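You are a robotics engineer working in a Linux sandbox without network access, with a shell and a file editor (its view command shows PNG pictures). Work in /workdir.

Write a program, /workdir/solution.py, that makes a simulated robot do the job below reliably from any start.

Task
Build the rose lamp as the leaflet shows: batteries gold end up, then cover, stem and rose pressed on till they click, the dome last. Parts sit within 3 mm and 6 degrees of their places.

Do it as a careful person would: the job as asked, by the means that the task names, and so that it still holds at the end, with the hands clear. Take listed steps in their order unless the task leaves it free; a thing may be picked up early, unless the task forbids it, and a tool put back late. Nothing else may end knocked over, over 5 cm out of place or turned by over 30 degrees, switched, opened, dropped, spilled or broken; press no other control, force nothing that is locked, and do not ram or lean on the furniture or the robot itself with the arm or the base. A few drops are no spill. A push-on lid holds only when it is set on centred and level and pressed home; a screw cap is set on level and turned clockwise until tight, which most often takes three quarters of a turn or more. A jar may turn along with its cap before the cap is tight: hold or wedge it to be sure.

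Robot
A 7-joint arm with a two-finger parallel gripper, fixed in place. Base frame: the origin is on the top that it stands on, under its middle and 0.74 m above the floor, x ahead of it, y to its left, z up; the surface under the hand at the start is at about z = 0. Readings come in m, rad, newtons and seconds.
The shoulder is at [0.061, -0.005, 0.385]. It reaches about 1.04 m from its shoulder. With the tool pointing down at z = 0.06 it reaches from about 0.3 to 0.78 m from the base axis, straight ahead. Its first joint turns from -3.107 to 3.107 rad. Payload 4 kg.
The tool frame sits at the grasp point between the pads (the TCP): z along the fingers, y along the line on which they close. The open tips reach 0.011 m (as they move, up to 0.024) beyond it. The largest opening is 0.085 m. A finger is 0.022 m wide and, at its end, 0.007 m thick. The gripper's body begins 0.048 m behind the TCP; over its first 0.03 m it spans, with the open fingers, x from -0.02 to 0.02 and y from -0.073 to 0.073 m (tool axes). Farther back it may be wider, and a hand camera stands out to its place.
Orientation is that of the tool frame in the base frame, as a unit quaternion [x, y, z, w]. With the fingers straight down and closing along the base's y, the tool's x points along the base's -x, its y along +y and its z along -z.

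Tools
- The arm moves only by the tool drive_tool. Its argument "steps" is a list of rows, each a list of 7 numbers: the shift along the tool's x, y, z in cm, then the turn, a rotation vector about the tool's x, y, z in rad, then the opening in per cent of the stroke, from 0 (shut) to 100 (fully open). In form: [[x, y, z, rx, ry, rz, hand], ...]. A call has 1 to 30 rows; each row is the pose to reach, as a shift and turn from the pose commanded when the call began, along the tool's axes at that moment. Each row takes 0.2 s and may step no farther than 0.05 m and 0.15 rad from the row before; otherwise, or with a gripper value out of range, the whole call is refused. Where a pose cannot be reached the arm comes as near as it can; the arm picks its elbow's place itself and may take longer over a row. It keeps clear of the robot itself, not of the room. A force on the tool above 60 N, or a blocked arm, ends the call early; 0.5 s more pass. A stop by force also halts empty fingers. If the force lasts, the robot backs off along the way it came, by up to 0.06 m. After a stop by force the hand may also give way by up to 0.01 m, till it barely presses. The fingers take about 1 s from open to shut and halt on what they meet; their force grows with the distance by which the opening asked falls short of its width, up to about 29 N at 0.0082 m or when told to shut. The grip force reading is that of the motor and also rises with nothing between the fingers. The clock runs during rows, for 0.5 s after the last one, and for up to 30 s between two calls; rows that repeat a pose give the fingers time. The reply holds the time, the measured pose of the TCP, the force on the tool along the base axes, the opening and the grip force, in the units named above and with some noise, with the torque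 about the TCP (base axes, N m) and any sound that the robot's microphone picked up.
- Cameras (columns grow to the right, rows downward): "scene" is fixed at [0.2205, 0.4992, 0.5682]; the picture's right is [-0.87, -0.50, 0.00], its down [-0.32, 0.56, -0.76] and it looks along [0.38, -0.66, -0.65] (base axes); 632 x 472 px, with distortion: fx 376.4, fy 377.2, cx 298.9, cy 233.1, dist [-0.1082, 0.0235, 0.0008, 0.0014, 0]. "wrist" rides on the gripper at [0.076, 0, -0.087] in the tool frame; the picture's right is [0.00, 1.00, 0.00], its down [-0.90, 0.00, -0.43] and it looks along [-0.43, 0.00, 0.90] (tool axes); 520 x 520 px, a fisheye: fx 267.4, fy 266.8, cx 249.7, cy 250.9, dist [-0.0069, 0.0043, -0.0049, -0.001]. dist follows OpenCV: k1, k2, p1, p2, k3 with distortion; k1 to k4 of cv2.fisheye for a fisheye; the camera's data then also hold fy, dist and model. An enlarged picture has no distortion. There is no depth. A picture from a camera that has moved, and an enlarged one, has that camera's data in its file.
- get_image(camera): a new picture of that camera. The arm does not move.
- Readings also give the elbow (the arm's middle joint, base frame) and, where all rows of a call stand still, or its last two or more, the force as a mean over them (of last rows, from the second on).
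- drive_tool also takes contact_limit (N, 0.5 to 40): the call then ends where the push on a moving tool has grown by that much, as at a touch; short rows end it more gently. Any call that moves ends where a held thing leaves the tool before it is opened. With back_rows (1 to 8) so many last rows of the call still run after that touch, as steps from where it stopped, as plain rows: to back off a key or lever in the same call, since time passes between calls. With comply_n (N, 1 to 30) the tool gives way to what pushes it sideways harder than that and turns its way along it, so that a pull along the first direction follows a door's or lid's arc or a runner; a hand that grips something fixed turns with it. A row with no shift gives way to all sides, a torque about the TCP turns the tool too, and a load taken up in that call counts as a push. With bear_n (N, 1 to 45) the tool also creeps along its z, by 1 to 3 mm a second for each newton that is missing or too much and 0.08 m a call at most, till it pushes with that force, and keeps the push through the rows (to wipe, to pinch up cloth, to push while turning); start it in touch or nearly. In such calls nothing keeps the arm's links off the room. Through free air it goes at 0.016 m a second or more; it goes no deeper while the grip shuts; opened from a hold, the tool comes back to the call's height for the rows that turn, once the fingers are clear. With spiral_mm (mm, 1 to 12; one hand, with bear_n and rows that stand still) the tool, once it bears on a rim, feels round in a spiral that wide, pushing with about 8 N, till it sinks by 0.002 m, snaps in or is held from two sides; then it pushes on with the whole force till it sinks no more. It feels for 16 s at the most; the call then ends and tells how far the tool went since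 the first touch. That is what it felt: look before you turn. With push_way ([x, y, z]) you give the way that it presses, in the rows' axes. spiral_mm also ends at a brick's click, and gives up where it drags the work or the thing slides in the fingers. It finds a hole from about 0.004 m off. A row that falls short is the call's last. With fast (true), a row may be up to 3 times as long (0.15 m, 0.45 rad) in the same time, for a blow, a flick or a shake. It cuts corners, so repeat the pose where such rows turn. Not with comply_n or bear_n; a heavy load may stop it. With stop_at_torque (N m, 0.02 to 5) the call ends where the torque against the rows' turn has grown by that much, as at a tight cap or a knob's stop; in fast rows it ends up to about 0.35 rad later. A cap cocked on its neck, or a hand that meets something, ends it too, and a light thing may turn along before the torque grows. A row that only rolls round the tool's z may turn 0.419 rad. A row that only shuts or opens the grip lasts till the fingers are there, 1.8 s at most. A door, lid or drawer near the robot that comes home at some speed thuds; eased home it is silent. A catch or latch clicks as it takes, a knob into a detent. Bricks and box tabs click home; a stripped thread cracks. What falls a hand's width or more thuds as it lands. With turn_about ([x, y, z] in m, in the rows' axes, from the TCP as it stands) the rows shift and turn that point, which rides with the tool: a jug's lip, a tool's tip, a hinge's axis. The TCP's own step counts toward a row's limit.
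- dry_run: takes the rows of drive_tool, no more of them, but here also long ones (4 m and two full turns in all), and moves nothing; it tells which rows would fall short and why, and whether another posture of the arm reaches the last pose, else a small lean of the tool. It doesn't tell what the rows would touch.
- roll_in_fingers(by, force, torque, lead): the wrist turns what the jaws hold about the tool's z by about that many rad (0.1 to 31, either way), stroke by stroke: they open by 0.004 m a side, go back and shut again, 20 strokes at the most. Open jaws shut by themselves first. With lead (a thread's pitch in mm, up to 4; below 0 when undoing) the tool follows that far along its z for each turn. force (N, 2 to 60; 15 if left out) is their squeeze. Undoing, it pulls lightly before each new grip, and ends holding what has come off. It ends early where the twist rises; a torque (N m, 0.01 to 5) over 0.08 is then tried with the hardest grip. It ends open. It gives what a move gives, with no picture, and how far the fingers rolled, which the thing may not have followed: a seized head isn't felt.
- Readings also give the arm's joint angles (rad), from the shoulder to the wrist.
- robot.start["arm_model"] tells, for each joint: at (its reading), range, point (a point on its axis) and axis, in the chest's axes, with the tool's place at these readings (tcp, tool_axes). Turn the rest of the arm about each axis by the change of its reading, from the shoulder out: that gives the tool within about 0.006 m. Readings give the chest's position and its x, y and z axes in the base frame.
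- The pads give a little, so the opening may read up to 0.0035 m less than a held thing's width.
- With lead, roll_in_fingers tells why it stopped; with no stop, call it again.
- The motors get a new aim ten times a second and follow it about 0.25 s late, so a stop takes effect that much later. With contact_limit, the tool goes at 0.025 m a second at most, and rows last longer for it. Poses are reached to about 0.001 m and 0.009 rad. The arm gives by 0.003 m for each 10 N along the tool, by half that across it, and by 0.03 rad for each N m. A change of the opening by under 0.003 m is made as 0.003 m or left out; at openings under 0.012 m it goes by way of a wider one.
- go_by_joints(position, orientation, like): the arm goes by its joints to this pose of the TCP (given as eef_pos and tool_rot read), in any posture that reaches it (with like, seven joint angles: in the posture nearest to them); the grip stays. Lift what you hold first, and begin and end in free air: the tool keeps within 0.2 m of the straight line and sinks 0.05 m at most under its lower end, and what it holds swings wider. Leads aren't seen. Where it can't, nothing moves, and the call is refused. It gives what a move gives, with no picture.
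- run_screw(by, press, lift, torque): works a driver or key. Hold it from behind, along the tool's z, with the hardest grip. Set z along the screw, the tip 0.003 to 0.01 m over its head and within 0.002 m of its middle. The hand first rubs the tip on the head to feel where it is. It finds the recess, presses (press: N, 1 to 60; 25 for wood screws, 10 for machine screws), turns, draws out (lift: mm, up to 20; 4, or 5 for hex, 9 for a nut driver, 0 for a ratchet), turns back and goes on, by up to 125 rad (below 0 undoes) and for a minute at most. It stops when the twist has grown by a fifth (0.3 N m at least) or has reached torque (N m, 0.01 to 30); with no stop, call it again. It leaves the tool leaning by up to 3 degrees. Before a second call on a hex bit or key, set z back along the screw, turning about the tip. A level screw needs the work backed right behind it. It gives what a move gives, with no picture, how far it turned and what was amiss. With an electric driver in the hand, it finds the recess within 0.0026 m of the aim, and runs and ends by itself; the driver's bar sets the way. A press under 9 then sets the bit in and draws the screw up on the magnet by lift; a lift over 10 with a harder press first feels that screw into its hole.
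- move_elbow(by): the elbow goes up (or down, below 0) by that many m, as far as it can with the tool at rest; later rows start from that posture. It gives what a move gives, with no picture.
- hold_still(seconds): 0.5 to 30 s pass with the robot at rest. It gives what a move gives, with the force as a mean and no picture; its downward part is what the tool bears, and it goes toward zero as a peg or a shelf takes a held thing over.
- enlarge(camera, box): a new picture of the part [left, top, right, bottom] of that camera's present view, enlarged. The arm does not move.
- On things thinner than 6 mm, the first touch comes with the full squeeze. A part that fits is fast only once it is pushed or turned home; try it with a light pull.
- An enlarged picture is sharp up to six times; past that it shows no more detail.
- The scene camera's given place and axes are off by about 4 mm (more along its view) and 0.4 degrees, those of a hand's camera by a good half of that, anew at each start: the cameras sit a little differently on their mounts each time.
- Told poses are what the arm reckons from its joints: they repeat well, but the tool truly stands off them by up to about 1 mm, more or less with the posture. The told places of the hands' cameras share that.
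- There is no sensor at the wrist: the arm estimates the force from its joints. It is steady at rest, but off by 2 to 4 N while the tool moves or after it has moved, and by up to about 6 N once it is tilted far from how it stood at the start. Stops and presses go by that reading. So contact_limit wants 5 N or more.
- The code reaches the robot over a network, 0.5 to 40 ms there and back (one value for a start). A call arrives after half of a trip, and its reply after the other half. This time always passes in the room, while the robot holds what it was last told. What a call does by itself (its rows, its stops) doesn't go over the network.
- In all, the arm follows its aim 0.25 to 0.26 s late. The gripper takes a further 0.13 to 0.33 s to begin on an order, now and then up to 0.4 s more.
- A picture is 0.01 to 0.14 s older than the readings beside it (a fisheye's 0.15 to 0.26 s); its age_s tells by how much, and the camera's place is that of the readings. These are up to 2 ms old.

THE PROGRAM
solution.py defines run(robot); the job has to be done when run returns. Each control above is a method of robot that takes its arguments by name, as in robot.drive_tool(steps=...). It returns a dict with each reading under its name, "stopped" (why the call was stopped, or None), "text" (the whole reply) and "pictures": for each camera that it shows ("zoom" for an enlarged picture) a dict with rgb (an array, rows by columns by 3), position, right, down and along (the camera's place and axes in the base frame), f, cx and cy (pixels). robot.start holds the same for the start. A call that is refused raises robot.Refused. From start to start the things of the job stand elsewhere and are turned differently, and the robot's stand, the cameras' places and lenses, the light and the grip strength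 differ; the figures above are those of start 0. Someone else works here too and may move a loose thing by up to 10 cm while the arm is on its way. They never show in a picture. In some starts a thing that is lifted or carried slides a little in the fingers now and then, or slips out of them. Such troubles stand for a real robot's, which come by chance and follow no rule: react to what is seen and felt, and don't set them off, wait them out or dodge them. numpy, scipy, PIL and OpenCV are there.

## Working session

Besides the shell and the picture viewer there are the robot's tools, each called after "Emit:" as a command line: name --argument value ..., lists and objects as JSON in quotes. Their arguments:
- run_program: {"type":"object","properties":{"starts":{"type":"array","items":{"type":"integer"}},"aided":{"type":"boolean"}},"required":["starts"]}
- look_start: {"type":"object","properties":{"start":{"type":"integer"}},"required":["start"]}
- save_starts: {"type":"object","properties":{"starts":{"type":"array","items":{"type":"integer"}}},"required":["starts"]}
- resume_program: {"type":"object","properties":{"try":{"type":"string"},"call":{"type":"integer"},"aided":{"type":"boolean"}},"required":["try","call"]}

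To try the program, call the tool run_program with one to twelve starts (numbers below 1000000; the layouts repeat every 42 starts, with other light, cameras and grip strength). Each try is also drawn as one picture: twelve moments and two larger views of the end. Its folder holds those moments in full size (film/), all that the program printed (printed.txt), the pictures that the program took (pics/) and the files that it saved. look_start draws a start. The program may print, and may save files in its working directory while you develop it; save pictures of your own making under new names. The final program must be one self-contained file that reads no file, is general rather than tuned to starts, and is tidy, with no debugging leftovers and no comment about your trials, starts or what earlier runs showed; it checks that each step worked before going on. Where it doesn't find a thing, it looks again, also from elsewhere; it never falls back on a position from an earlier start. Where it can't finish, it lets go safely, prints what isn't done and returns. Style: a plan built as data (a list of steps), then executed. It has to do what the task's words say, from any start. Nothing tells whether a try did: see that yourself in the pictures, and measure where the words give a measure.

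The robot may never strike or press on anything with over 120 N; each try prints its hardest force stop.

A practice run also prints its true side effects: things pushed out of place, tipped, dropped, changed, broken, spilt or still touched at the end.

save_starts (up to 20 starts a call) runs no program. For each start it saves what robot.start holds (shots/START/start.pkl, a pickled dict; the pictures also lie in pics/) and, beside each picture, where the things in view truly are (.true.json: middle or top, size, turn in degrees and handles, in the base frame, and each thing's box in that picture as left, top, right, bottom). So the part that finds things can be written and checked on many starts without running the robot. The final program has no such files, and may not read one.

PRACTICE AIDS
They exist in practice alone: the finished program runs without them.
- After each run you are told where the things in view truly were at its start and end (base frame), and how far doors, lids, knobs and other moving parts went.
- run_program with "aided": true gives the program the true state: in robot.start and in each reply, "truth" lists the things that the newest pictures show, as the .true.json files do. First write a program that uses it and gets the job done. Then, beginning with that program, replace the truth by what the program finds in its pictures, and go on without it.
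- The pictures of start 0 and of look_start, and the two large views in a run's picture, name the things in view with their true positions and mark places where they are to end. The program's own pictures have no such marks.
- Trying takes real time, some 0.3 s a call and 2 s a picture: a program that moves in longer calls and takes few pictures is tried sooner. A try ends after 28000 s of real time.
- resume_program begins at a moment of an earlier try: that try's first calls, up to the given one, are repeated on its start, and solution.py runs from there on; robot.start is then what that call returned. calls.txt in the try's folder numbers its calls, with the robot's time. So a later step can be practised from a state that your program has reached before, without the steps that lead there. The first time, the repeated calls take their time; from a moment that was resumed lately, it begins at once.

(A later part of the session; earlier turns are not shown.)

```bash
cd /workdir && cat src/a_geom.py src/c_cam.py src/d_shape.py
```

```text
"""Builds the rose lamp: finds the parts with the wrist camera and fits them as the leaflet shows."""
from collections import namedtuple
from contextlib import suppress
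from functools import lru_cache
from itertools import product, takewhile

import cv2
import numpy as np
from scipy.spatial.transform import Rotation

rad = np.radians
UP = np.array([0.0, 0.0, 1.0])


class Trouble(Exception):
    """A step did not work out; it may be tried again."""


class Blocked(Trouble):
    """The arm can't get to where it is sent."""


# ---------------------------------------------------------------- geometry

def unit(v):
    v = np.asarray(v, float)
    return v / np.maximum(np.linalg.norm(v, axis=-1, keepdims=True), 1e-12)


def wrap(angle):
    return (angle + np.pi) % (2 * np.pi) - np.pi


def spin(vector):
    return Rotation.from_rotvec(vector).as_matrix()


def turn_of(matrix):
    return Rotation.from_matrix(matrix).as_rotvec()


def rot_y(a):
    return np.array([[np.cos(a), 0, np.sin(a)], [0, 1, 0], [-np.sin(a), 0, np.cos(a)]])


def rot_z(a):
    return np.array([[np.cos(a), -np.sin(a), 0], [np.sin(a), np.cos(a), 0], [0, 0, 1]])


@lru_cache(maxsize=None)
def turns_about_z(count):
    return np.array([rot_z(2 * np.pi * k / count) for k in range(count)])


def level(heading):
    return np.array([np.cos(heading), np.sin(heading), 0.0])


def angle_between(a, b):
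    return float(np.arccos(np.clip(unit(a) @ unit(b), -1, 1)))


def swing(a, b):
    """The shortest rotation that takes direction a to direction b."""
    axis = np.cross(a, b)
    if np.linalg.norm(axis) < 1e-9:
        axis = np.cross(a, [0.6, 0.8, 0.0])
    return spin(unit(axis) * angle_between(a, b))


def aim(heading, pitch=0.0, roll=0.0):
    """Tool axes. The camera faces the heading; pitch swings the fingers from straight down
    toward the heading and roll swings them to its left."""
    return rot_z(heading) @ rot_y(-pitch) @ spin([roll, 0, 0]) @ np.diag([-1.0, 1.0, -1.0])


class Pose:
    """A place p and axes R (columns)."""

    def __init__(self, p, R=None):
        self.p = np.array(p, float)
        self.R = np.eye(3) if R is None else np.array(R, float)

    def __matmul__(self, other):
        return Pose(self.at(other.p), self.R @ other.R)

    def at(self, points):
        return np.asarray(points, float) @ self.R.T + self.p

    def inv(self):
        return Pose(-self.R.T @ self.p, self.R.T)

    def moved(self, shift):
        return Pose(self.p + shift, self.R)

    def raised(self, height):
        return self.moved(height * UP)

    def turned(self, angle):
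        return Pose(self.p, self.R @ rot_z(angle))

    @property
    def axis(self):
        return self.R[:, 2]

    @property
    def yaw(self):
        return float(np.arctan2(self.R[1, 0], self.R[0, 0]))


ORIGIN = Pose([0, 0, 0])


def line(a, b, stride=0.03, twist=0.12):
    """Evenly spaced poses from a (left out) to b."""
    turn = turn_of(a.R.T @ b.R)
    n = int(max(1, np.ceil(np.linalg.norm(b.p - a.p) / stride), np.ceil(np.linalg.norm(turn) / twist)))
    return [Pose(a.p + (b.p - a.p) * k / n, a.R @ spin(turn * k / n)) for k in range(1, n + 1)]


def spread(spots, apart):
    """Those of the spots that lie this far from all that were taken before them."""
    taken = []
    for spot in spots:
        if all(np.linalg.norm((spot - other)[:2]) > apart for other in taken):
            taken.append(spot)
    return taken


def solid(pose, low, high, rounded=False):
    """A block, or a cylinder along z, from low to high in the axes of a pose.
    It is kept as slabs: rows of a normal, the offset of the middle and half the thickness."""
    half = np.abs(np.subtract(high, low)) / 2
    normals, halves = np.eye(3), half
    if rounded:
        normals = np.array([level(t) for t in np.arange(6) * np.pi / 6] + [UP])
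        halves = [half[0]] * 6 + [half[2]]
    normals = normals @ pose.R.T
    return np.column_stack([normals, normals @ pose.at(np.add(low, high) / 2), halves])


def skin(front, back, step, rounded=False):
    """Points on a tapering block, or a cone, between two rectangles (x from, x to, y from, y to, z)."""
    front, back = np.array(front, float), np.array(back, float)
    points = []
    for x0, x1, y0, y1, z in np.linspace(front, back, 1 + int(np.ceil(abs(front[4] - back[4]) / step))):
        u, v = (a.ravel() for a in np.meshgrid(*[np.linspace(-1, 1, 1 + int(np.ceil(abs(size) / step)))
                                                 for size in (x1 - x0, y1 - y0)]))
        out = np.maximum(np.abs(u), np.abs(v))
        if rounded:
            u, v = np.array([u, v]) * out / np.maximum(np.hypot(u, v), 1e-9)
        layer = np.column_stack([x0 + (x1 - x0) * (u + 1) / 2, y0 + (y1 - y0) * (v + 1) / 2, np.full(len(u), z)])
        points.append(layer[out == 1] if points else layer)
    return np.vstack(points)


class Solids:
    """Several solids, to keep away from or to be hidden by."""

    def __init__(self, solids):
        slabs = np.array([np.resize(s, (7, 5)) for s in solids], np.float32)
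        self.normals, self.offsets, self.halves = slabs[..., :3], slabs[..., 3:4], slabs[..., 4:]

    def gap(self, points):
        """How far each point is from the nearest solid, at the least."""
        outside = self.normals @ points.T.astype(np.float32)
        outside -= self.offsets
        np.abs(outside, out=outside)
        outside -= self.halves
        return outside.max(axis=1).min(axis=0)

    def hide(self, eye, points, margin=0.0008):
        """Which points lie in or behind a solid as seen from the eye."""
        start, way = self.normals @ eye[:, None] - self.offsets, self.normals @ (points - eye).T + 1e-12
        a, b = (-self.halves - margin - start) / way, (self.halves + margin - start) / way
        enter, leave = np.minimum(a, b).max(axis=1), np.maximum(a, b).min(axis=1)
        return np.any((enter < leave) & (enter < 1) & (enter > 0), axis=0)


# ---------------------------------------------------------------- pictures

WOOD = (0.12, -0.25)  # the table's hues
BURNT = 250  # a pixel this bright has lost some of its colour


def soft(x, width):
    return np.clip(0.5 + x / (2 * width), 0, 1)


def sample(image, pixels):
    pixels = pixels.astype(np.float32)
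    return cv2.remap(image, pixels[..., 0], pixels[..., 1], cv2.INTER_LINEAR, borderMode=cv2.BORDER_REPLICATE)


def hues(rgb):
    """For each pixel: log(red / green), log(blue / green) and the brightness, 1 for the lit table."""
    rgb = cv2.GaussianBlur(np.asarray(rgb, np.float32), (0, 0), 0.8) + 4
    light = rgb.max(axis=2) / max(np.percentile(rgb[::4, ::4, 0], 90), 130)
    return np.log(rgb[..., 0] / rgb[..., 1]), np.log(rgb[..., 2] / rgb[..., 1]), light


def tint_of(rgb):
    """A camera's colour cast, judged by the wooden table where that is well lit but not burnt out."""
    a, b, light = hues(rgb)
    lit = (light > 0.65) & (cv2.dilate(rgb.max(axis=2), np.ones((3, 3))) < BURNT)
    tint = (0.0, 0.0)
    for _ in range(5):
        red, blue = a - WOOD[0] - tint[0], b - WOOD[1] - tint[1]
        wood = (np.abs(red) < 0.14) & (np.abs(red - blue) < 0.15) & lit
        if wood.sum() > 200:
            tint = (np.median(a[wood]) - WOOD[0], np.median(b[wood]) - WOOD[1])
    return tint


# How much a pixel looks like a colour, from its hues.
COLOURS = {
    "green": lambda a, b, v: soft(np.minimum(-a, 0.02 - b) - 0.07, 0.05) * soft(-a - b - 0.14, 0.06),
    "red": lambda a, b, v: soft(a - 0.75, 0.15) * soft(a - b - 0.6, 0.15) * soft(b + 0.45, 0.15),
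    "gold": lambda a, b, v: (soft(-b - 0.5 * a - 0.36, 0.07) * soft(a + 0.03, 0.05) * soft(-b - 1.6 * a, 0.1)
                             * soft(v - 0.3, 0.1)),
    "navy": lambda a, b, v: (soft(0.43 + 1.2 * np.maximum(b - 0.03, 0) - v, 0.07) * soft(b + 0.16, 0.06)
                             * soft(0.2 - a, 0.05) * soft(a + 1.5 * b + 0.15, 0.1)),
    "brown": lambda a, b, v: soft(a - 0.24, 0.06) * soft(0.75 - a, 0.1) * soft(b + 0.55, 0.1) * soft(0.85 - v, 0.1),
    "grey": lambda a, b, v: soft(0.13 - np.abs(a), 0.05) * soft(0.17 - np.abs(b), 0.05) * soft(0.7 - v, 0.1),
    "hole": lambda a, b, v: soft(0.24 - v, 0.08),
    "dark": lambda a, b, v: soft(0.4 - v, 0.1) * soft(0.17 - np.abs(a), 0.06),
    "board": lambda a, b, v: soft(b - a - 0.01, 0.025) * soft(0.1 - np.abs(b), 0.03) * soft(v - 0.35, 0.08),
    "paper": lambda a, b, v: soft(b + 0.16, 0.04) * soft(a - b - 0.02, 0.03) * soft(v - 0.55, 0.1),
    "table": lambda a, b, v: (soft(a - b - 0.26, 0.04) * soft(b + 0.42, 0.05) * soft(0.24 - a, 0.04)
                              * soft(v - 0.35, 0.1)),
}


class View:
    """One picture with its camera. For the wrist camera, mount holds the correction of its told place
    (first three numbers) and axes (last three), and opening tells where the fingers hide things."""

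    def __init__(self, data, tint=None, mount=None, opening=None):
        self.rgb = np.asarray(data["rgb"])
        self.tint = tint or tint_of(self.rgb)
        u, _, v = np.linalg.svd(np.column_stack([data["right"], data["down"], data["along"]]))
        self.told = Pose(data["position"], u @ v)
        self.mount = mount
        tool = self.told @ CAMERA.inv()
        self.hand = [] if opening is None else [solid(tool, *corners) for corners in hand_blocks(opening)]
        self.f = np.array([data["f"], data.get("fy", data["f"])])
        self.centre = np.array([data["cx"], data["cy"]])
        self.model = data.get("model")
        self.dist = np.array(data["dist"], float) if self.model else None
        self.size = np.array(self.rgb.shape[1::-1])
        self.maps = {}

    @property
    def pose(self):
        return self.told if self.mount is None else self.told @ Pose(self.mount[:3], spin(self.mount[3:]))

    def pixels(self, points, pose=None):
        """Where points lie in the picture."""
        pose = pose or self.pose
        v = (np.asarray(points, float) - pose.p) @ pose.R
        if self.model == "fisheye":
            r = np.maximum(np.linalg.norm(v[..., :2], axis=-1, keepdims=True), 1e-12)
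            t = np.minimum(np.arctan2(r, v[..., 2:]), 1.45)
            xy = v[..., :2] / r * t * (1 + sum(k * t ** (2 * i + 2) for i, k in enumerate(self.dist)))
        else:
            xy = v[..., :2] / np.maximum(v[..., 2:], 1e-4)
            if self.model:
                square = np.minimum(np.sum(xy ** 2, axis=-1, keepdims=True), 3.0)
                xy = xy * (1 + self.dist[0] * square + self.dist[1] * square ** 2)
        return xy * self.f + self.centre

    def rays(self, pixels):
        """The directions, in the base frame, in which pixels look."""
        xy = (np.asarray(pixels, float) - self.centre) / self.f
        if self.model == "fisheye":
            r = t = np.maximum(np.linalg.norm(xy, axis=-1, keepdims=True), 1e-12)
            for _ in range(5):
                t = r / (1 + sum(k * t ** (2 * i + 2) for i, k in enumerate(self.dist)))
            v = np.concatenate([xy / r * np.sin(t), np.cos(t)], -1)
        else:
            v = unit(np.concatenate([xy, np.ones_like(xy[..., :1])], -1))
        return v @ self.pose.R.T

    def ground(self, pixels, height):
        """Where the rays through these pixels meet a level plane."""
        rays, eye = self.rays(pixels), self.pose.p
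        return eye + rays * (height - eye[2]) / np.minimum(rays[..., 2:], -1e-3)

    def shows(self, pixels, margin=0):
        return np.all((pixels >= margin) & (pixels <= self.size - 1 - margin), axis=-1)

    def colour(self, name):
        """How much each pixel looks like a colour, from 0 to 1."""
        if name not in self.maps:
            a, b, light = hues(self.rgb)
            a, b = a - self.tint[0], b - self.tint[1]
            burnt = self.rgb[..., 0] >= BURNT
            warmth = np.where(a - b > 0.14, 1.0, 0.25)[burnt]  # at least the table's, or that of white paper
            a[burnt], b[burnt] = np.maximum(a[burnt], warmth * WOOD[0]), np.minimum(b[burnt], warmth * WOOD[1])
            self.maps[name] = COLOURS[name](a, b, light).astype(np.float32)
        return self.maps[name]

    def clear(self):
        """The pixels that show the room, not the hand or the rim of the lens."""
        if "clear" not in self.maps:
            grid = np.stack(np.meshgrid(*[np.arange(1.5, n, 4) for n in self.size]), -1)
            rays, eye = self.rays(grid).reshape(-1, 3), self.told.p
            clear = rays @ self.told.axis > np.cos(rad(61))
            if self.hand:
                clear &= ~Solids(self.hand).hide(eye, eye + rays, 0.002)
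            self.maps["clear"] = cv2.resize(clear.reshape(grid.shape[:2]).astype(np.uint8), self.rgb.shape[1::-1]) > 0
        return self.maps["clear"]


class Eye:
    """The wrist camera. Its pictures lag, so the arm rests a moment before each."""

    def __init__(self, arm):
        self.arm = arm
        self.mount = np.zeros(6)
        self.lens = View(arm.robot.start["pictures"]["wrist"])

    def view(self, data):
        return View(data, self.lens.tint, self.mount, self.arm.opening)

    def whole(self):
        self.arm.follow([self.arm.pose])
        return self.view(self.arm.robot.get_image(camera="wrist")["pictures"]["wrist"])

    def scene(self):
        return View(self.arm.robot.get_image(camera="scene")["pictures"]["scene"])

    def zoom(self, point, radius):
        """An enlarged picture of the ball of this radius round a point."""
        self.arm.follow([self.arm.pose])
        camera = self.arm.pose @ CAMERA
        half = np.clip(self.lens.f[0] * radius / np.linalg.norm(point - camera.p), 40, 170)
        middle = np.clip(self.lens.pixels(point, camera), half, self.lens.size - 1 - half)
        box = [int(round(x)) for x in (*(middle - half), *(middle + half))]
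        return self.view(self.arm.robot.enlarge(camera="wrist", box=box)["pictures"]["zoom"])


# ---------------------------------------------------------------- shapes and their outlines

def ring(radius, z, at=(0.0, 0.0)):
    t = np.linspace(0, 2 * np.pi, 48, endpoint=False)
    return np.column_stack([at[0] + radius * np.cos(t), at[1] + radius * np.sin(t), np.full(len(t), z)])


def barrel(colour, *profile):
    """A convex solid of revolution from its (radius, height) corners, in mm."""
    return colour, np.vstack([ring(r, z) for r, z in profile]) / 1000, 0


def disc(colour, radius, z, facing=1, at=(0.0, 0.0)):
    """A round mark that is seen from above (facing 1) or from below (-1), in mm."""
    return colour, ring(radius, z, at) / 1000, facing


def block(colour, low, high, facing=0):
    return colour, np.array(list(product(*zip(low, high)))) / 1000, facing


def sheet(colour, outline):
    """A flat figure in the y-z plane, from one half of its outline, in mm."""
    yz = np.vstack([outline, np.array(outline)[::-1] * [-1, 1]])
    return colour, np.column_stack([np.zeros(len(yz)), yz]) / 1000, None


class Shape:
    """A thing drawn as coloured patches (colour, points, facing), stacked along its z axis.
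    A patch is the hull of its points; one with facing None is a flat polygon. A patch of glass hides
    nothing. Nor does one without a colour, which only leaves open what is seen there."""

    def __init__(self, *patches):
        self.colours = np.array([patch[0] for patch in patches] + [""])
        self.vague = np.array([patch[0] not in (*COLOURS, "glass") for patch in patches] + [False])
        self.facing = [patch[2] for patch in patches]
        self.points = np.vstack([patch[1] for patch in patches])
        self.first = np.cumsum([0] + [len(patch[1]) for patch in patches])
        self.height = np.array([np.inf if patch[0] in ("glass", "") else patch[1][:, 2].mean() for patch in patches])

    def draw(self, pixels, eye_height, size):
        """From its points' pixels: a picture of patch numbers (-1 outside) and each patch's border."""
        pixels = np.clip(pixels, -3000, 3000)
        labels = np.full(size[::-1], -1, np.int16)
        borders = []
        for k in np.argsort(-np.abs(self.height - eye_height), kind="stable"):
            if self.facing[k] and self.facing[k] * (eye_height - self.height[k]) <= 0:
                continue
            index = np.arange(self.first[k], self.first[k + 1])
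            if self.facing[k] is not None:
                index = index[cv2.convexHull(pixels[index].astype(np.float32), returnPoints=False)[:, 0]]
            cv2.fillPoly(labels, [np.round(pixels[index] * 16).astype(np.int32)], int(k), shift=4)
            borders.append((k, index))
        return labels, borders

    def stamp(self, view, pose, floor=0.0):
        """The part of a picture round the thing, as slices, and the patch numbers there."""
        points = pose.at(self.points)
        points[:, 2] = np.maximum(points[:, 2], floor)
        pixels, eye = view.pixels(points), view.pose.p
        margin = 2 + 0.005 * view.f[0] / np.linalg.norm(pose.p - eye)
        low = np.clip(pixels.min(axis=0) - margin, 0, view.size - 1).astype(int)
        high = np.clip(pixels.max(axis=0) + margin + 1, low + 1, view.size).astype(int)
        labels, _ = self.draw(pixels - low, (eye - pose.p) @ pose.axis, tuple(high - low))
        return (slice(low[1], high[1]), slice(low[0], high[0])), labels

    def outline(self, view, pose, blockers=(), spacing=5.0):
        """Points on the visible borders between colours: their places on the thing, their outward
        normals in the picture and the colours inside and outside."""
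        pixels, eye = np.clip(view.pixels(pose.at(self.points)), -3000, 3000), view.pose.p
        labels, borders = self.draw(pixels, (eye - pose.p) @ pose.axis, tuple(view.size))
        rank = np.full(len(self.colours), -1)
        rank[[k for k, _ in borders]] = np.arange(len(borders))
        rows = []
        for k, i in borders:
            j = np.roll(i, -1)
            edge = pixels[j] - pixels[i]
            length = np.linalg.norm(edge, axis=1)
            ends = np.cumsum(length)
            marks = np.arange(spacing / 2, ends[-1], spacing)
            side = np.searchsorted(ends, marks)
            rest = ((ends[side] - marks) / length[side])[:, None]
            sense = np.sign(np.sum(pixels[i, 0] * pixels[j, 1] - pixels[j, 0] * pixels[i, 1]))
            rows.append(np.column_stack([self.points[i[side]] * rest + self.points[j[side]] * (1 - rest),
                                         sense * unit(edge[side][:, ::-1] * [1, -1]), np.full(len(side), k)]))
        rows = np.vstack(rows)
        at = view.pixels(pose.at(rows[:, :3]))
        keep = view.shows(at, 6)
        if view.hand or blockers:
            keep &= ~Solids([*view.hand, *blockers]).hide(eye, pose.at(rows[:, :3]))
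        local, normal, patch, at = rows[keep, :3], rows[keep, 3:5], rows[keep, 5].astype(int), at[keep]
        inner, outer = (labels[tuple(np.round(at + s * normal).astype(int).T[::-1])] for s in (-2, 2))
        keep = (inner == patch) & (self.colours[outer] != self.colours[patch]) & (rank[outer] < rank[patch])
        return local[keep], normal[keep], self.colours[patch[keep]], self.colours[outer[keep]]


def find_edges(view, at, normal, inside, outside, reach):
    """Searches along each normal for the border. Gives its offset in pixels and its strength."""
    width = 2 if reach <= 4 else 4
    steps = np.arange(-reach - width - 1, reach + width + 2, dtype=np.float32)
    tangent = normal[:, ::-1] * [1, -1]
    lines = at[:, None] + steps[None, :, None] * normal[:, None]

    def jump(profile):
        total = np.cumsum(profile, axis=1)
        n = len(steps) - 2 * width
        before = total[:, width - 1:width - 1 + n] - total[:, :n] + profile[:, :n]
        return (total[:, 2 * width:] - total[:, width:width + n] - before) / width

    rgb = sum(sample(view.rgb, lines + s * tangent[:, None]).astype(np.float32) for s in (-1.5, 0, 1.5)) / 3
    contrast = np.linalg.norm(jump(rgb), axis=2)
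    fits = np.zeros(lines.shape[:2], np.float32)
    for names, sign in ((inside, -1), (outside, 1)):
        for name in set(names) & set(COLOURS):
            fits[names == name] += sign * sample(view.colour(name), lines[names == name])
    offsets = steps[width:-width]
    score = (np.clip(jump(fits), -0.1, 1) + 0.15) * np.sqrt(contrast) * np.exp(-0.4 * (offsets / (reach + 1)) ** 2)
    rows = np.arange(len(at))
    best = 1 + np.argmax(score[:, 1:-1], axis=1)
    for _ in range(2):
        near = np.clip(best[:, None] + [-1, 0, 1], 1, len(offsets) - 2)
        best = near[rows, np.argmax(contrast[rows[:, None], near], axis=1)]
    left, peak, right = (contrast[rows, best + s] for s in (-1, 0, 1))
    shift = np.clip(0.5 * (left - right) / np.minimum(left - 2 * peak + right, -1e-3), -1, 1)
    strength = soft(peak - 14, 8) * (peak >= np.maximum(left, right)) * soft(score[rows, best] - 1.2, 1.0)
    return offsets[best] + shift, strength


def fit_outline(shape, pose, views, leeway, frame=None, reach=0.006, blockers=(), mount=None):
    """Moves a shape till its outline lies on the edges in the pictures.

    leeway tells how far the given pose may be off: shifts along and turns about the axes of the
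    frame. With mount, the wrist camera's correction is fitted too, in place.
    Gives the pose and the share of the outline that lies on an edge."""
    frame = frame or Pose(pose.p)
    scale = np.array([*leeway, *([0.003] * 3 + [0.005] * 3 if mount is not None else [])], float)
    x = np.zeros(len(scale))
    if mount is not None:
        x[6:] = mount / scale[6:]

    def place(x):
        step = x * scale
        if mount is not None:
            mount[:] = step[6:]
        return frame @ Pose(step[:3], spin(step[3:6])) @ frame.inv() @ pose

    def misses(x):
        now = place(x)
        return np.concatenate([np.sum((view.pixels(now.at(local)) - goal) * normal, axis=1)
                               for view, local, normal, goal in edges])

    for span in [reach / 2 ** k for k in range(6) if reach / 2 ** k > 0.0006] + [0.0005]:
        now, edges, strength, scatter = place(x), [], [], []
        for view in views:
            local, normal, inside, outside = shape.outline(view, now, blockers)
            if len(local):
                per_metre = view.f[0] / np.linalg.norm(now.at(local.mean(axis=0)) - view.pose.p)
                pixels = int(np.clip(round(span * per_metre), 3, 60))
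                at = view.pixels(now.at(local))
                offset, found = find_edges(view, at, normal, inside, outside, pixels)
                edges.append((view, local, normal, at + normal * offset[:, None]))
                strength += list(found)
                scatter += [max(0.7, pixels / 5)] * len(found)
        if len(strength) < 12:
            return now, 0.0
        strength, scatter = np.array(strength), np.array(scatter)
        for widen in (3.0, 1.5, 1.0, 1.0):
            miss = misses(x) / scatter
            slope = np.column_stack([(misses(x + 1e-3 * e) / scatter - miss) / 1e-3 for e in np.eye(len(x))])
            weight = 0.25 * strength / (1 + (miss / widen) ** 2) ** 1.5
            x = x - np.linalg.solve(slope.T @ (slope * weight[:, None]) + np.eye(len(x)), slope.T @ (weight * miss) + x)
    return place(x), float(np.mean((strength > 0.3) & (np.abs(misses(x)) < 1.5)))
```

```bash
cd /workdir && cut -c1-190 runs/043_start85/log.txt | head -90; echo; cat runs/043_start85/printed.txt | head -30
```

```text
[0 p0 0/0s] STEP set the dome over it all
[16 p3 20/28s]   board 3 share 0.89 moved [2.1 1.3 0. ] rot [-0.  -0.  -0.1]
[16 p3 20/28s] fixtures [577.1 256.3   0. ] 42.88352926334529 [ -88.2 -165.5   -0. ]
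[51 p11 90/179s]   measure base True floor 0.0 share 0.73 err[ 0.2 -0.3 -0. ] tilt 0/0 yaw 159/-21.0 [ 0.8  2.   3.3  5.2 -7.   0.7]
[51 p11 90/179s]   found 7 ['base[342 183  20]', 'dome[361 -38  72]', 'cover[611 152  36]', 'rose[681 351  20]', 'leaf[640 274  42]', 'leaf[596 233  42]', 'battery[510 470  25]', 'battery[50
[59 p13 111/195s]   measure dome True floor 0.0 share 0.58 err[ 0.4 -1.1 -0.5] tilt 0/0 yaw 0/57.0 
[59 p13 111/196s]   pick dome w20 c0.1 lean 10 roll 0 ease 0.39 op 36 to [342.2 182.7  27. ]
[70 p14 130/208s]   picked: last look share 0.57 moved [-0.  -0.1 -0. ] rot [0. 0. 0.] op 19.5 g 28.7
[74 p14 140/213s] DROPPED [ 386.5 -119.3   81. ] [-50.8  78.7  35.1]
[74 p14 140/213s] TROUBLE dropped
[84 p17 155/232s]   board 3 share 0.66 moved [-2.8  1.3 -0. ] rot [ 0.  -0.  -0.3]
[98 p21 176/258s]   measure battery True floor 0.018 share 0.53 err[ 0.7 -1.2  0.3] tilt 0/0 yaw 0/-137.0 
[132 p29 227/320s]   measure dome True floor 0.0 share 0.19 err[ 1.5  2.1 15.6] tilt 111/121 yaw 111/-128.0 
[132 p29 227/320s]   found 7 ['dome[309  -4  69]'] missing []
[140 p31 239/335s]   measure dome False floor 0.0 share 0.19 err[ 1.1  2.7 15.6] tilt 111/121 yaw 111/-128.0 
[140 p31 239/335s] TROUBLE a part is no longer where it was
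[150 p34 253/353s]   board 3 share 0.73 moved [-0.1 -1.9 -0. ] rot [ 0.  -0.  -0.1]
[156 p36 262/370s]   measure battery True floor 0.0 share 0.63 err[-0.3 -0.9  0.3] tilt 0/0 yaw -0/132.0 
[194 p46 321/453s]   measure dome True floor 0.0 share 0.35 err[-0.3 -1.4  2.1] tilt 106/121 yaw 114/-128.0 
[194 p46 321/453s]   found 7 ['dome[307  -7  55]'] missing []
[204 p48 337/476s]   measure dome True floor 0.0 share 0.35 err[ 0.9 -1.6  2.1] tilt 106/121 yaw 114/-128.0 
[204 p48 337/477s]   pick dome w20 c0.9 lean 46 roll -0 ease 0.24 op 36 to [250.  20.   0.]
[213 p49 357/489s] TROUBLE the dome is no longer where it was
[224 p52 373/506s]   board 3 share 0.70 moved [ 0.6  0.  -0. ] rot [-0. -0.  0.]
[238 p55 397/532s]   measure dome True floor 0.0 share 0.48 err[-0.1 -0.3  0.1] tilt 121/121 yaw 120/-128.0 
[238 p55 397/532s]   pick dome w20 c1.0 lean 51 roll -0 ease 0.25 op 36 to [280. -70.   0.]
[254 p56 432/551s]   picked: last look share 0.46 moved [ 0.3  0.5 -0. ] rot [-0.  -0.   0.5] op 19.9 g 29.2
[255 p56 437/556s] TROUBLE no clear way leads there
[256 p56 440/560s] TROUBLE no clear way leads there
[257 p56 443/564s] TROUBLE no clear way leads there
[258 p56 446/568s] TROUBLE no clear way leads there
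[259 p56 449/571s] TROUBLE no clear way leads there
[260 p56 451/574s] TROUBLE no clear way leads there
[261 p56 454/577s] TROUBLE no clear way leads there
[262 p56 457/580s] TROUBLE no clear way leads there
[263 p56 460/584s] TROUBLE no clear way leads there
[264 p56 463/587s] TROUBLE no clear way leads there
[265 p56 466/592s] TROUBLE no clear way leads there
[266 p56 469/595s] TROUBLE no clear way leads there
[267 p56 471/598s] TROUBLE no clear way leads there
[268 p56 474/601s] TROUBLE no clear way leads there
[269 p56 477/605s] TROUBLE no clear way leads there
[270 p56 480/608s] TROUBLE no clear way leads there
[271 p56 482/611s] TROUBLE no clear way leads there
[271 p56 482/611s] TROUBLE it failed too often
[277 p56 518/632s]       drive_tool {'contact_limit': 5} p [271.8  53.6  28.3] F [-0.5, -0.5, -0.4] op 19.9  touch 
[281 p56 523/634s] TROUBLE no clear way leads there
[281 p56 523/634s] end stray 0.077 shelf 0.113

set the dome over it all: dropped
set the dome over it all: a part is no longer where it was
set the dome over it all: the dome is no longer where it was
set the dome over it all: no clear way leads there
Stopped: it failed too often. Not done: set the dome over it all.
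The hand could not get clear: no clear way leads there.
```

```bash
cd /workdir && cut -c1-190 runs/043_start40/log.txt | head -100; echo; cat runs/043_start40/printed.txt | head -30; cat dev/rp.py dev/ed.py dev/pics.py
```

```text
[0 p0 0/0s] STEP set the dome over it all
[18 p3 22/22s]   board 3 share 0.93 moved [ 2.2  0.2 -0. ] rot [-0.  -0.  -0.1]
[18 p3 22/22s] fixtures [542.2 230.2  -0. ] 44.88034621055463 [-100.4 -168.5    0. ]
[53 p11 89/173s]   measure base True floor 0.0 share 0.69 err[ 1.2  0.3 -0. ] tilt 0/0 yaw 141/-39.0 [-0.1  1.6  2.8  6.1 -1.4 -0. ]
[59 p13 108/190s]   measure battery True floor 0.0 share 0.55 err[0.4 0.8 0.3] tilt 0/0 yaw -0/151.0 
[65 p15 118/200s]   measure battery True floor 0.0 share 0.49 err[0.6 0.2 0.3] tilt 0/0 yaw -0/-40.0 
[65 p15 118/200s]   found 7 ['base[362 128  20]', 'dome[342 -65  72]', 'cover[581 128  36]', 'rose[702 217  20]', 'leaf[606 251  42]', 'leaf[563 208  42]', 'battery[661 332  25]', 'battery[5
[73 p17 135/216s]   measure dome True floor 0.0 share 0.52 err[ 0.8  0.5 -0.5] tilt 0/0 yaw -0/36.0 
[73 p17 135/216s]   pick dome w20 c0.1 lean 10 roll -0 ease 0.35 op 36 to [362.2 128.3  27. ]
[84 p18 153/227s]   picked: last look share 0.53 moved [-0.1 -0.   0. ] rot [ 0.  0. -0.] op 19.7 g 32.7
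[104 p18 177/249s] DROPPED [328.8 340.8  65.1] [ 18.5 -84.7  49.8]
[104 p18 177/249s] TROUBLE dropped
[111 p20 186/259s]   board 2 share 0.83 moved [-0.7 -1.9 -0. ] rot [-0.  0. -0.]
[127 p24 211/290s]   measure rose True floor 0.0 share 0.31 err[ 0.7 -0.1  1.2] tilt 9/0 yaw -0/-177.0 
[151 p30 246/325s]   measure dome True floor 0.0 share 0.58 err[-0.1 -0.  -3.4] tilt 88/90 yaw -62/27.0 
[151 p30 246/325s]   found 6 ['dome[195 146  49]'] missing []
[159 p32 257/340s]   measure dome True floor 0.0 share 0.47 err[-0.2 -0.2 -3.4] tilt 88/90 yaw -62/27.0 
[159 p32 257/341s]   pick dome w20 c1.1 lean 58 roll -0 ease 0.41 op 36 to [400. 500.   0.]
[168 p32 275/351s]       drive_tool {} p [230.9  75.5 209.7] F [1.5, 3.2, 2.1] op 15.9  the arm was blocked (upper arm on something outside) 
[169 p32 276/351s]       drive_tool {} p [226.8  78.2 215.7] F [-0.3, 2.2, 2.2] op 15.9  the arm was blocked (upper arm on something outside) 
[169 p32 276/351s] TROUBLE the arm was stopped in row 8: the arm was blocked (upper arm on something outside); the commanded pose is now the measured one
[171 p32 278/353s]       drive_tool {} p [226.9  78.7 217.8] F [0.3, 3.7, 3.6] op 15.9  the arm was blocked (upper arm on something outside) 
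[172 p32 279/354s] TROUBLE the arm was stopped in row 2: the arm was blocked (upper arm on something outside); the commanded pose is now the measured one
[181 p34 292/365s]   board 2 share 0.78 moved [ 0.5  1.2 -0. ] rot [ 0.  -0.   0.1]
[187 p36 304/380s]   measure battery True floor 0.0 share 0.65 err[ 0.6 -0.   0.3] tilt 0/0 yaw -0/-166.0 
[202 p39 330/411s]   measure dome True floor 0.0 share 0.47 err[ 1.2 -0.5 -0. ] tilt 90/90 yaw -62/27.0 
[213 p42 349/434s]   measure dome True floor 0.0 share 0.50 err[ 1.2  0.1 -0. ] tilt 90/90 yaw -63/27.0 
[213 p42 349/437s]   pick dome w20 c1.1 lean 25 roll -15 ease 0.15 op 36 to [340. 440.   0.]
[223 p43 369/449s]   picked: last look share 0.44 moved [ 0.1  0.  -0. ] rot [-0. -0. -0.] op 19.7 g 32.5
[226 p43 380/456s]   put down c1.5 lean 70 roll 0 ease 0.78 op 36 [340. 440.   0.] [0. 0. 1.]
[229 p44 382/491s]    hold share 0.01 best 0.36 moved [ 15.4  -0.  -84.1] rot [ 0.  34.3 -0. ] err[ 35.7 -57.4  -1.9] tilt 34/23 yaw 138/-162.0
[229 p44 382/491s]    DRIFT dome [-11.6   2.   20.8] -23
[248 p47 422/521s]   board 3 share 0.70 moved [-0.1  0.  -0. ] rot [ 0. -0.  0.]
[266 p51 450/551s]   measure dome True floor 0.0 share 0.53 err[ 1.1  0.6 -0. ] tilt 90/90 yaw -56/-146.0 
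[274 p53 463/562s]   measure dome True floor 0.0 share 0.53 err[ 1.  1. -0.] tilt 90/90 yaw -56/-146.0 
[274 p53 463/563s]   pick dome w20 c0.8 lean 50 roll -0 ease 0.84 op 36 to [400. 500.   0.]
[287 p54 485/575s]   picked: last look share 0.54 moved [ 0.2 -0.1  0. ] rot [ 0.   0.  -0.1] op 19.7 g 32.6
[291 p54 498/583s]   put down c0.5 lean 40 roll -0 ease 0.88 op 36 [400. 500.   0.] [0. 0. 1.]
[294 p55 500/596s]    hold share 0.44 best 0.50 moved [0.4 1.6 1.9] rot [-0.3  0.4 -0.3] err[-0.1 -0.4 -1.4] tilt 1/1 yaw 135/33.0
[312 p58 534/618s]   board 3 share 0.69 moved [-0.1 -0.2 -0. ] rot [ 0. -0. -0.]
[320 p60 546/629s]   measure dome True floor 0.0 share 0.53 err[ 1.1  0.3 -0.5] tilt 0/0 yaw 0/33.0 
[320 p60 546/629s]   pick dome w20 c0.0 lean 0 roll -0 ease 0.85 op 36 to [362.2 128.3  27. ]
[329 p61 562/637s]   picked: last look share 0.52 moved [ 0.1  0.1 -0. ] rot [0. 0. 0.] op 20.0 g 32.9
[329 p61 562/637s]   insert c0.1 lean 0 roll -0 ease 0.33 op 36
[330 p61 564/639s]       drive_tool {} p [433.1 357.5 233.6] F [1.6, 0.1, -1.4] op 0.0  the held thing left the tool 
[330 p61 564/639s] TROUBLE the part slipped out of the fingers
[337 p63 571/645s]   board 2 share 0.72 moved [ 1.5  0.1 -0. ] rot [ 0.  -0.   0.2]
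[361 p69 605/675s]   measure dome True floor 0.0 share 0.55 err[ 0.5 -0.2 -0.5] tilt 0/0 yaw -0/48.0 
[361 p69 605/675s]   found 6 ['dome[433 434  71]'] missing []
[367 p71 615/683s]   measure dome True floor 0.0 share 0.56 err[ 0.5 -0.3 -0.5] tilt 0/0 yaw 0/48.0 
[367 p71 615/684s]   pick dome w20 c0.0 lean 0 roll 0 ease 0.76 op 36 to [362.2 128.3  27. ]
[378 p72 631/692s]   picked: last look share 0.55 moved [-0.  0. -0.] rot [-0.  0.  0.] op 19.7 g 32.9
[378 p72 631/692s]   insert c0.1 lean 0 roll 0 ease 0.33 op 36
[379 p72 633/694s]       drive_tool {} p [442.  345.4 222.1] F [0.8, 1.1, 0.6] op 0.0  the held thing left the tool 
[379 p72 633/694s] TROUBLE the part slipped out of the fingers
[386 p74 641/700s]   board 2 share 0.80 moved [-1.7  0.3 -0. ] rot [ 0.  -0.  -0.1]
[394 p76 655/709s]   measure battery True floor 0.0 share 0.58 err[ 0.7 -0.2  0.3] tilt 0/0 yaw -0/-166.0 
[406 p80 672/723s]   found 6 ['dome[422 401  72]'] missing []
[416 p82 687/734s]   measure dome False floor 0.0 share 0.11 err[-14.2  10.6 -10.5] tilt 0/13 yaw -0/69.0 
[416 p82 687/734s] TROUBLE a part is no longer where it was
[423 p84 696/740s]   board 2 share 0.83 moved [-0.5 -1.3 -0. ] rot [-0.   0.  -0.1]
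[435 p88 711/752s]   found 6 ['dome[423 396  72]'] missing []
[443 p90 724/761s]   measure dome False floor 0.0 share 0.11 err[-10.6  11.1 -10.5] tilt 0/13 yaw -0/69.0 
[443 p90 724/761s] TROUBLE a part is no longer where it was
[452 p92 734/768s]   board 2 share 0.76 moved [ 1.   2.2 -0. ] rot [-0.  0. -0.]
[464 p96 749/782s]   found 6 ['dome[421 401  72]'] missing []
[474 p98 765/792s]   measure dome False floor 0.0 share 0.11 err[-13.9  10.6 -10.5] tilt 0/13 yaw -0/69.0 
[474 p98 765/792s] TROUBLE a part is no longer where it was
[481 p100 773/798s]   board 2 share 0.89 moved [-1.  -1.9 -0. ] rot [-0.  0.  0.]
[493 p104 786/810s]   found 6 ['dome[423 396  72]'] missing []
[501 p106 799/818s]   measure dome True floor 0.0 share 0.12 err[-10.4  10.9 -10.5] tilt 0/13 yaw -0/69.0 
[501 p106 799/819s]   pick dome w20 c0.0 lean 10 roll 0 ease 0.94 op 36 to [362.2 128.3  27. ]
[505 p107 806/822s] TROUBLE the dome is no longer where it was
[515 p110 817/831s]   board 3 share 0.72 moved [-0.1  2.1 -0. ] rot [ 0. -0.  0.]
[529 p113 841/846s]   measure dome False floor 0.0 share 0.12 err[ -6.1   9.3 -10.5] tilt 0/13 yaw -0/69.0 
[529 p113 841/846s] TROUBLE a part is no longer where it was
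[536 p115 850/853s]   board 2 share 0.65 moved [ 0.7  0.2 -0. ] rot [ 0.  -0.   0.1]
[548 p119 864/865s]   found 6 ['dome[420 399  72]'] missing []
[558 p121 880/875s]   measure dome False floor 0.0 share 0.11 err[ -5.8   9.2 -10.5] tilt 0/13 yaw -0/69.0 
[558 p121 880/875s] TROUBLE a part is no longer where it was
[565 p123 888/881s]   board 2 share 0.89 moved [-0.6 -2.2 -0. ] rot [-0.   0.  -0.1]
[577 p127 902/892s]   found 6 ['dome[423 396  72]'] missing []
[587 p129 916/901s]   measure dome True floor 0.0 share 0.13 err[-10.6  11.1 -10.5] tilt 0/13 yaw -0/69.0 
[587 p129 916/901s]   pick dome w20 c0.0 lean 10 roll -0 ease 0.93 op 36 to [362.2 128.3  27. ]
[593 p130 927/906s] TROUBLE the dome is no longer where it was
[603 p133 939/914s]   board 3 share 0.71 moved [ 0.1  1.4 -0. ] rot [ 0.  -0.   0.1]
[616 p136 961/930s]   measure dome False floor 0.0 share 0.08 err[-10.4  11.9 -10.5] tilt 0/13 yaw -0/69.0 
[616 p136 961/930s] TROUBLE a part is no longer where it was
[623 p138 973/936s]   board 2 share 0.74 moved [ 0.4 -0.5 -0. ] rot [ 0.  -0.  -0.1]
[629 p140 984/944s]   measure battery True floor 0.0 share 0.66 err[0.6 0.2 0.3] tilt 0/0 yaw -0/-166.0 
[643 p144 1002/956s]   found 6 ['dome[418 401  72]'] missing []
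[653 p146 1018/966s]   measure dome False floor 0.0 share 0.10 err[-13.4  10.5 -10.5] tilt 0/13 yaw -0/69.0 
[653 p146 1018/966s] TROUBLE a part is no longer where it was
[660 p148 1026/972s]   board 2 share 0.90 moved [-0.5 -0.5 -0. ] rot [-0.  0. -0.]
[672 p152 1039/982s]   found 6 ['dome[423 396  72]'] missing []
[680 p154 1052/991s]   measure dome False floor 0.0 share 0.11 err[-10.6  10.9 -10.5] tilt 0/13 yaw 0/69.0 
[680 p154 1052/991s] TROUBLE a part is no longer where it was
[689 p156 1062/997s]   board 2 share 0.76 moved [ 0.8  1.6 -0. ] rot [-0.   0.  -0.1]
[701 p160 1076/1008s]   found 6 ['dome[421 400  72]'] missing []
[711 p162 1091/1017s]   measure dome False floor 0.0 share 0.12 err[-14.   10.6 -10.5] tilt 0/13 yaw 0/69.0 

set the dome over it all: dropped
set the dome over it all: the arm was stopped in row 8: the arm was blocked (upper arm on something outside); the commanded pose is now the measured one
set the dome over it all: the arm was stopped in row 2: the arm was blocked (upper arm on something outside); the commanded pose is now the measured one
set the dome over it all: the part slipped out of the fingers
set the dome over it all: a part is no longer where it was
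set the dome over it all: the dome is no longer where it was
Stopped: it failed too often. Not done: set the dome over it all.
from load import *
import time,re
g=src(); globals().update(g)
NAMES={'base':'lamp base','dome':'lamp dome','cover':'battery cover','rose':'lamp rose','leaf':'leaf pick','battery':'battery','stem':'light stem'}
class Run:
    def __init__(s,name):
        s.d=sorted(glob.glob(f'/workdir/runs/{name}'))[-1]; s.s=int(s.d.split('start')[1])
        s.f=sorted(glob.glob(f'{s.d}/pics/*.png'),key=lambda x:(int(x.split('/')[-1].split('_')[0]),x))[1:]
        s.mount=np.zeros(6); s.tint=None; s.tint=s.view(0).tint
    def data(s,k):
        j=json.load(open(s.f[k][:-4]+'.json')); j['rgb']=cv2.imread(s.f[k])[:,:,::-1].copy(); return j
    def view(s,k,op=0.016): return View(s.data(k),s.tint,s.mount,op)
    def whole(s,a,b): return [s.view(k) for k in range(a,min(b+1,len(s.f))) if 'wrist' in s.f[k]]
    def room(s):
        r=Room(Chain(start(s.s%42 if s.s%42<31 else 0))); vs=s.whole(1,3); r.table=find_table(vs); r.board=find_board(vs)[0]; r.leaflet=find_leaflet(vs,r.table,r.board)[0]; return r
def over(shape,pose,v,blockers=(),col=(0,255,255),im=None):
    im=v.rgb.copy() if im is None else im
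    local,n,i,o=shape.outline(v,pose,blockers)
    for p in v.pixels(pose.at(local)): cv2.circle(im,(int(round(p[0]*16)),int(round(p[1]*16))),14,col,-1,cv2.LINE_AA,4)
    return im
def crop(im,c,h):
    c=np.round(c).astype(int); return cv2.copyMakeBorder(im,h+600,h+600,h+600,h+600,0)[c[1]+600:c[1]+2*h+600,c[0]+600:c[0]+2*h+600]
def ed(name,*pairs):
    import glob
    p=glob.glob(f'/workdir/src/{name}_*.py')[0] if len(name)==1 else name; s=open(p).read()
    for a,b in zip(pairs[::2],pairs[1::2]):
        if isinstance(a,tuple):
            i=s.index(a[0]); j=s.index(a[1],i) if a[1] else len(s); s=s[:i]+b+s[j:]
        else:
            assert s.count(a)==1,(s.count(a),a); s=s.replace(a,b)
    open(p,'w').write(s)
# usage: pics.py run cols size p1 p2 a-b ...  (p = picture counter of log.txt)
import cv2,glob,numpy as np,sys
d=sorted(glob.glob(f'/workdir/runs/{sys.argv[1]}'))[-1]; cols,size=int(sys.argv[2]),int(sys.argv[3])
f=sorted(glob.glob(f'{d}/pics/*.png'),key=lambda x:int(x.split('/')[-1].split('_')[0]))[1:]
ks=[k for a in sys.argv[4:] for k in range(int(a.split('-')[0]),int(a.split('-')[-1])+1)]
ims=[]
for k in ks:
    i=cv2.imread(f[k]); s=size/max(i.shape[:2]); i=cv2.resize(i,None,fx=s,fy=s,interpolation=cv2.INTER_AREA)
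    o=np.zeros((size,size,3),np.uint8); o[:i.shape[0],:i.shape[1]]=i[:size,:size]
    cv2.putText(o,'p%d '%k+f[k].split('/')[-1][:-4],(4,16),0,0.5,(0,255,255),1); ims.append(o)
while len(ims)%cols: ims.append(ims[0]*0)
cv2.imwrite('/workdir/tmp/a.png',np.vstack([np.hstack(ims[i:i+cols]) for i in range(0,len(ims),cols)]))
```

```bash
cd /workdir && ls runs/043_start40 runs/043_start40/film; tail -2 runs/043_start40/log.txt | cut -c1-200; sed -n 158,176p runs/043_start40/calls.txt | cut -c1-260; cat dev/load.py
```

```text
runs/043_start40:
calls.txt
film
film.png
fits.pkl
log.txt
pics
printed.txt
side.pkl
solution.py

runs/043_start40/film:
00_0s.png
01_32s.png
02_89s.png
03_141s.png
04_198s.png
05_276s.png
06_425s.png
07_588s.png
08_765s.png
09_895s.png
10_1046s.png
11_1165s.png
[765 p178 1161/1061s] TROUBLE it failed too often
[767 p178 1165/1063s] end stray 0.072 shelf 0.046
158 257.4 s drive_tool
159 257.4 s enlarge
160 261.3 s drive_tool
161 262.8 s go_by_joints
162 265.0 s drive_tool
163 266.2 s go_by_joints
164 267.8 s drive_tool
165 268.9 s go_by_joints
166 270.2 s drive_tool
167 271.2 s go_by_joints
168 275.1 s drive_tool
169 275.9 s drive_tool
170 277.5 s hold_still
171 278.3 s drive_tool
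172 279.1 s drive_tool
173 280.6 s hold_still
174 282.1 s drive_tool
175 283.2 s drive_tool
176 287.9 s drive_tool
import json,glob,cv2,numpy as np,pickle,sys,os
def src(*names):
    g={}
    code=''.join(open(f).read() for f in sorted(glob.glob('/workdir/src/*.py')) if not names or os.path.basename(f)[0] in names)
    open('/workdir/tmp/all.py','w').write(code)
    exec(compile(code,'/workdir/tmp/all.py','exec'),g); return g
def data(run,name):
    d=sorted(glob.glob(f'/workdir/runs/{run}*'))[-1]
    f=glob.glob(f'{d}/pics/{name}*.png')[0]
    j=json.load(open(f[:-4]+'.json')); j['rgb']=cv2.imread(f)[:,:,::-1].copy(); return j
def tile(ims,cols,size,out='/workdir/tmp/a.png'):
    r=[]
    for i in ims:
        s=size/max(i.shape[:2]); i=cv2.resize(i,None,fx=s,fy=s,interpolation=cv2.INTER_AREA if s<1 else cv2.INTER_LINEAR)
        o=np.zeros((size,size,3),np.uint8); o[:i.shape[0],:i.shape[1]]=i[:size,:size,::-1]; r.append(o)
    while len(r)%cols: r.append(r[0]*0)
    cv2.imwrite(out,np.vstack([np.hstack(r[i:i+cols]) for i in range(0,len(r),cols)]))
np.set_printoptions(precision=4,suppress=True,linewidth=170)
def overlay(shape,pose,v,blockers=(),col=(0,255,255),im=None):
    im=v.rgb.copy() if im is None else im
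    local,n,i,o=shape.outline(v,pose,[*blockers,*v.blockers])
    for p in v.pixels(pose.at(local)): cv2.circle(im,(int(round(p[0]*16)),int(round(p[1]*16))),14,col,-1,cv2.LINE_AA,4)
    return im
def truth(s):
    out={}
    for f in sorted(glob.glob(f'/workdir/shots/{s}/pics/*.true.json')):
        for t in json.load(open(f))['things']:
            if not any(np.allclose(t['centre'],u['centre']) for u in out.get(t['name'],[])): out.setdefault(t['name'],[]).append(t)
    return out
def start(s): return pickle.load(open(f'/workdir/shots/{s}/start.pkl','rb'))
```

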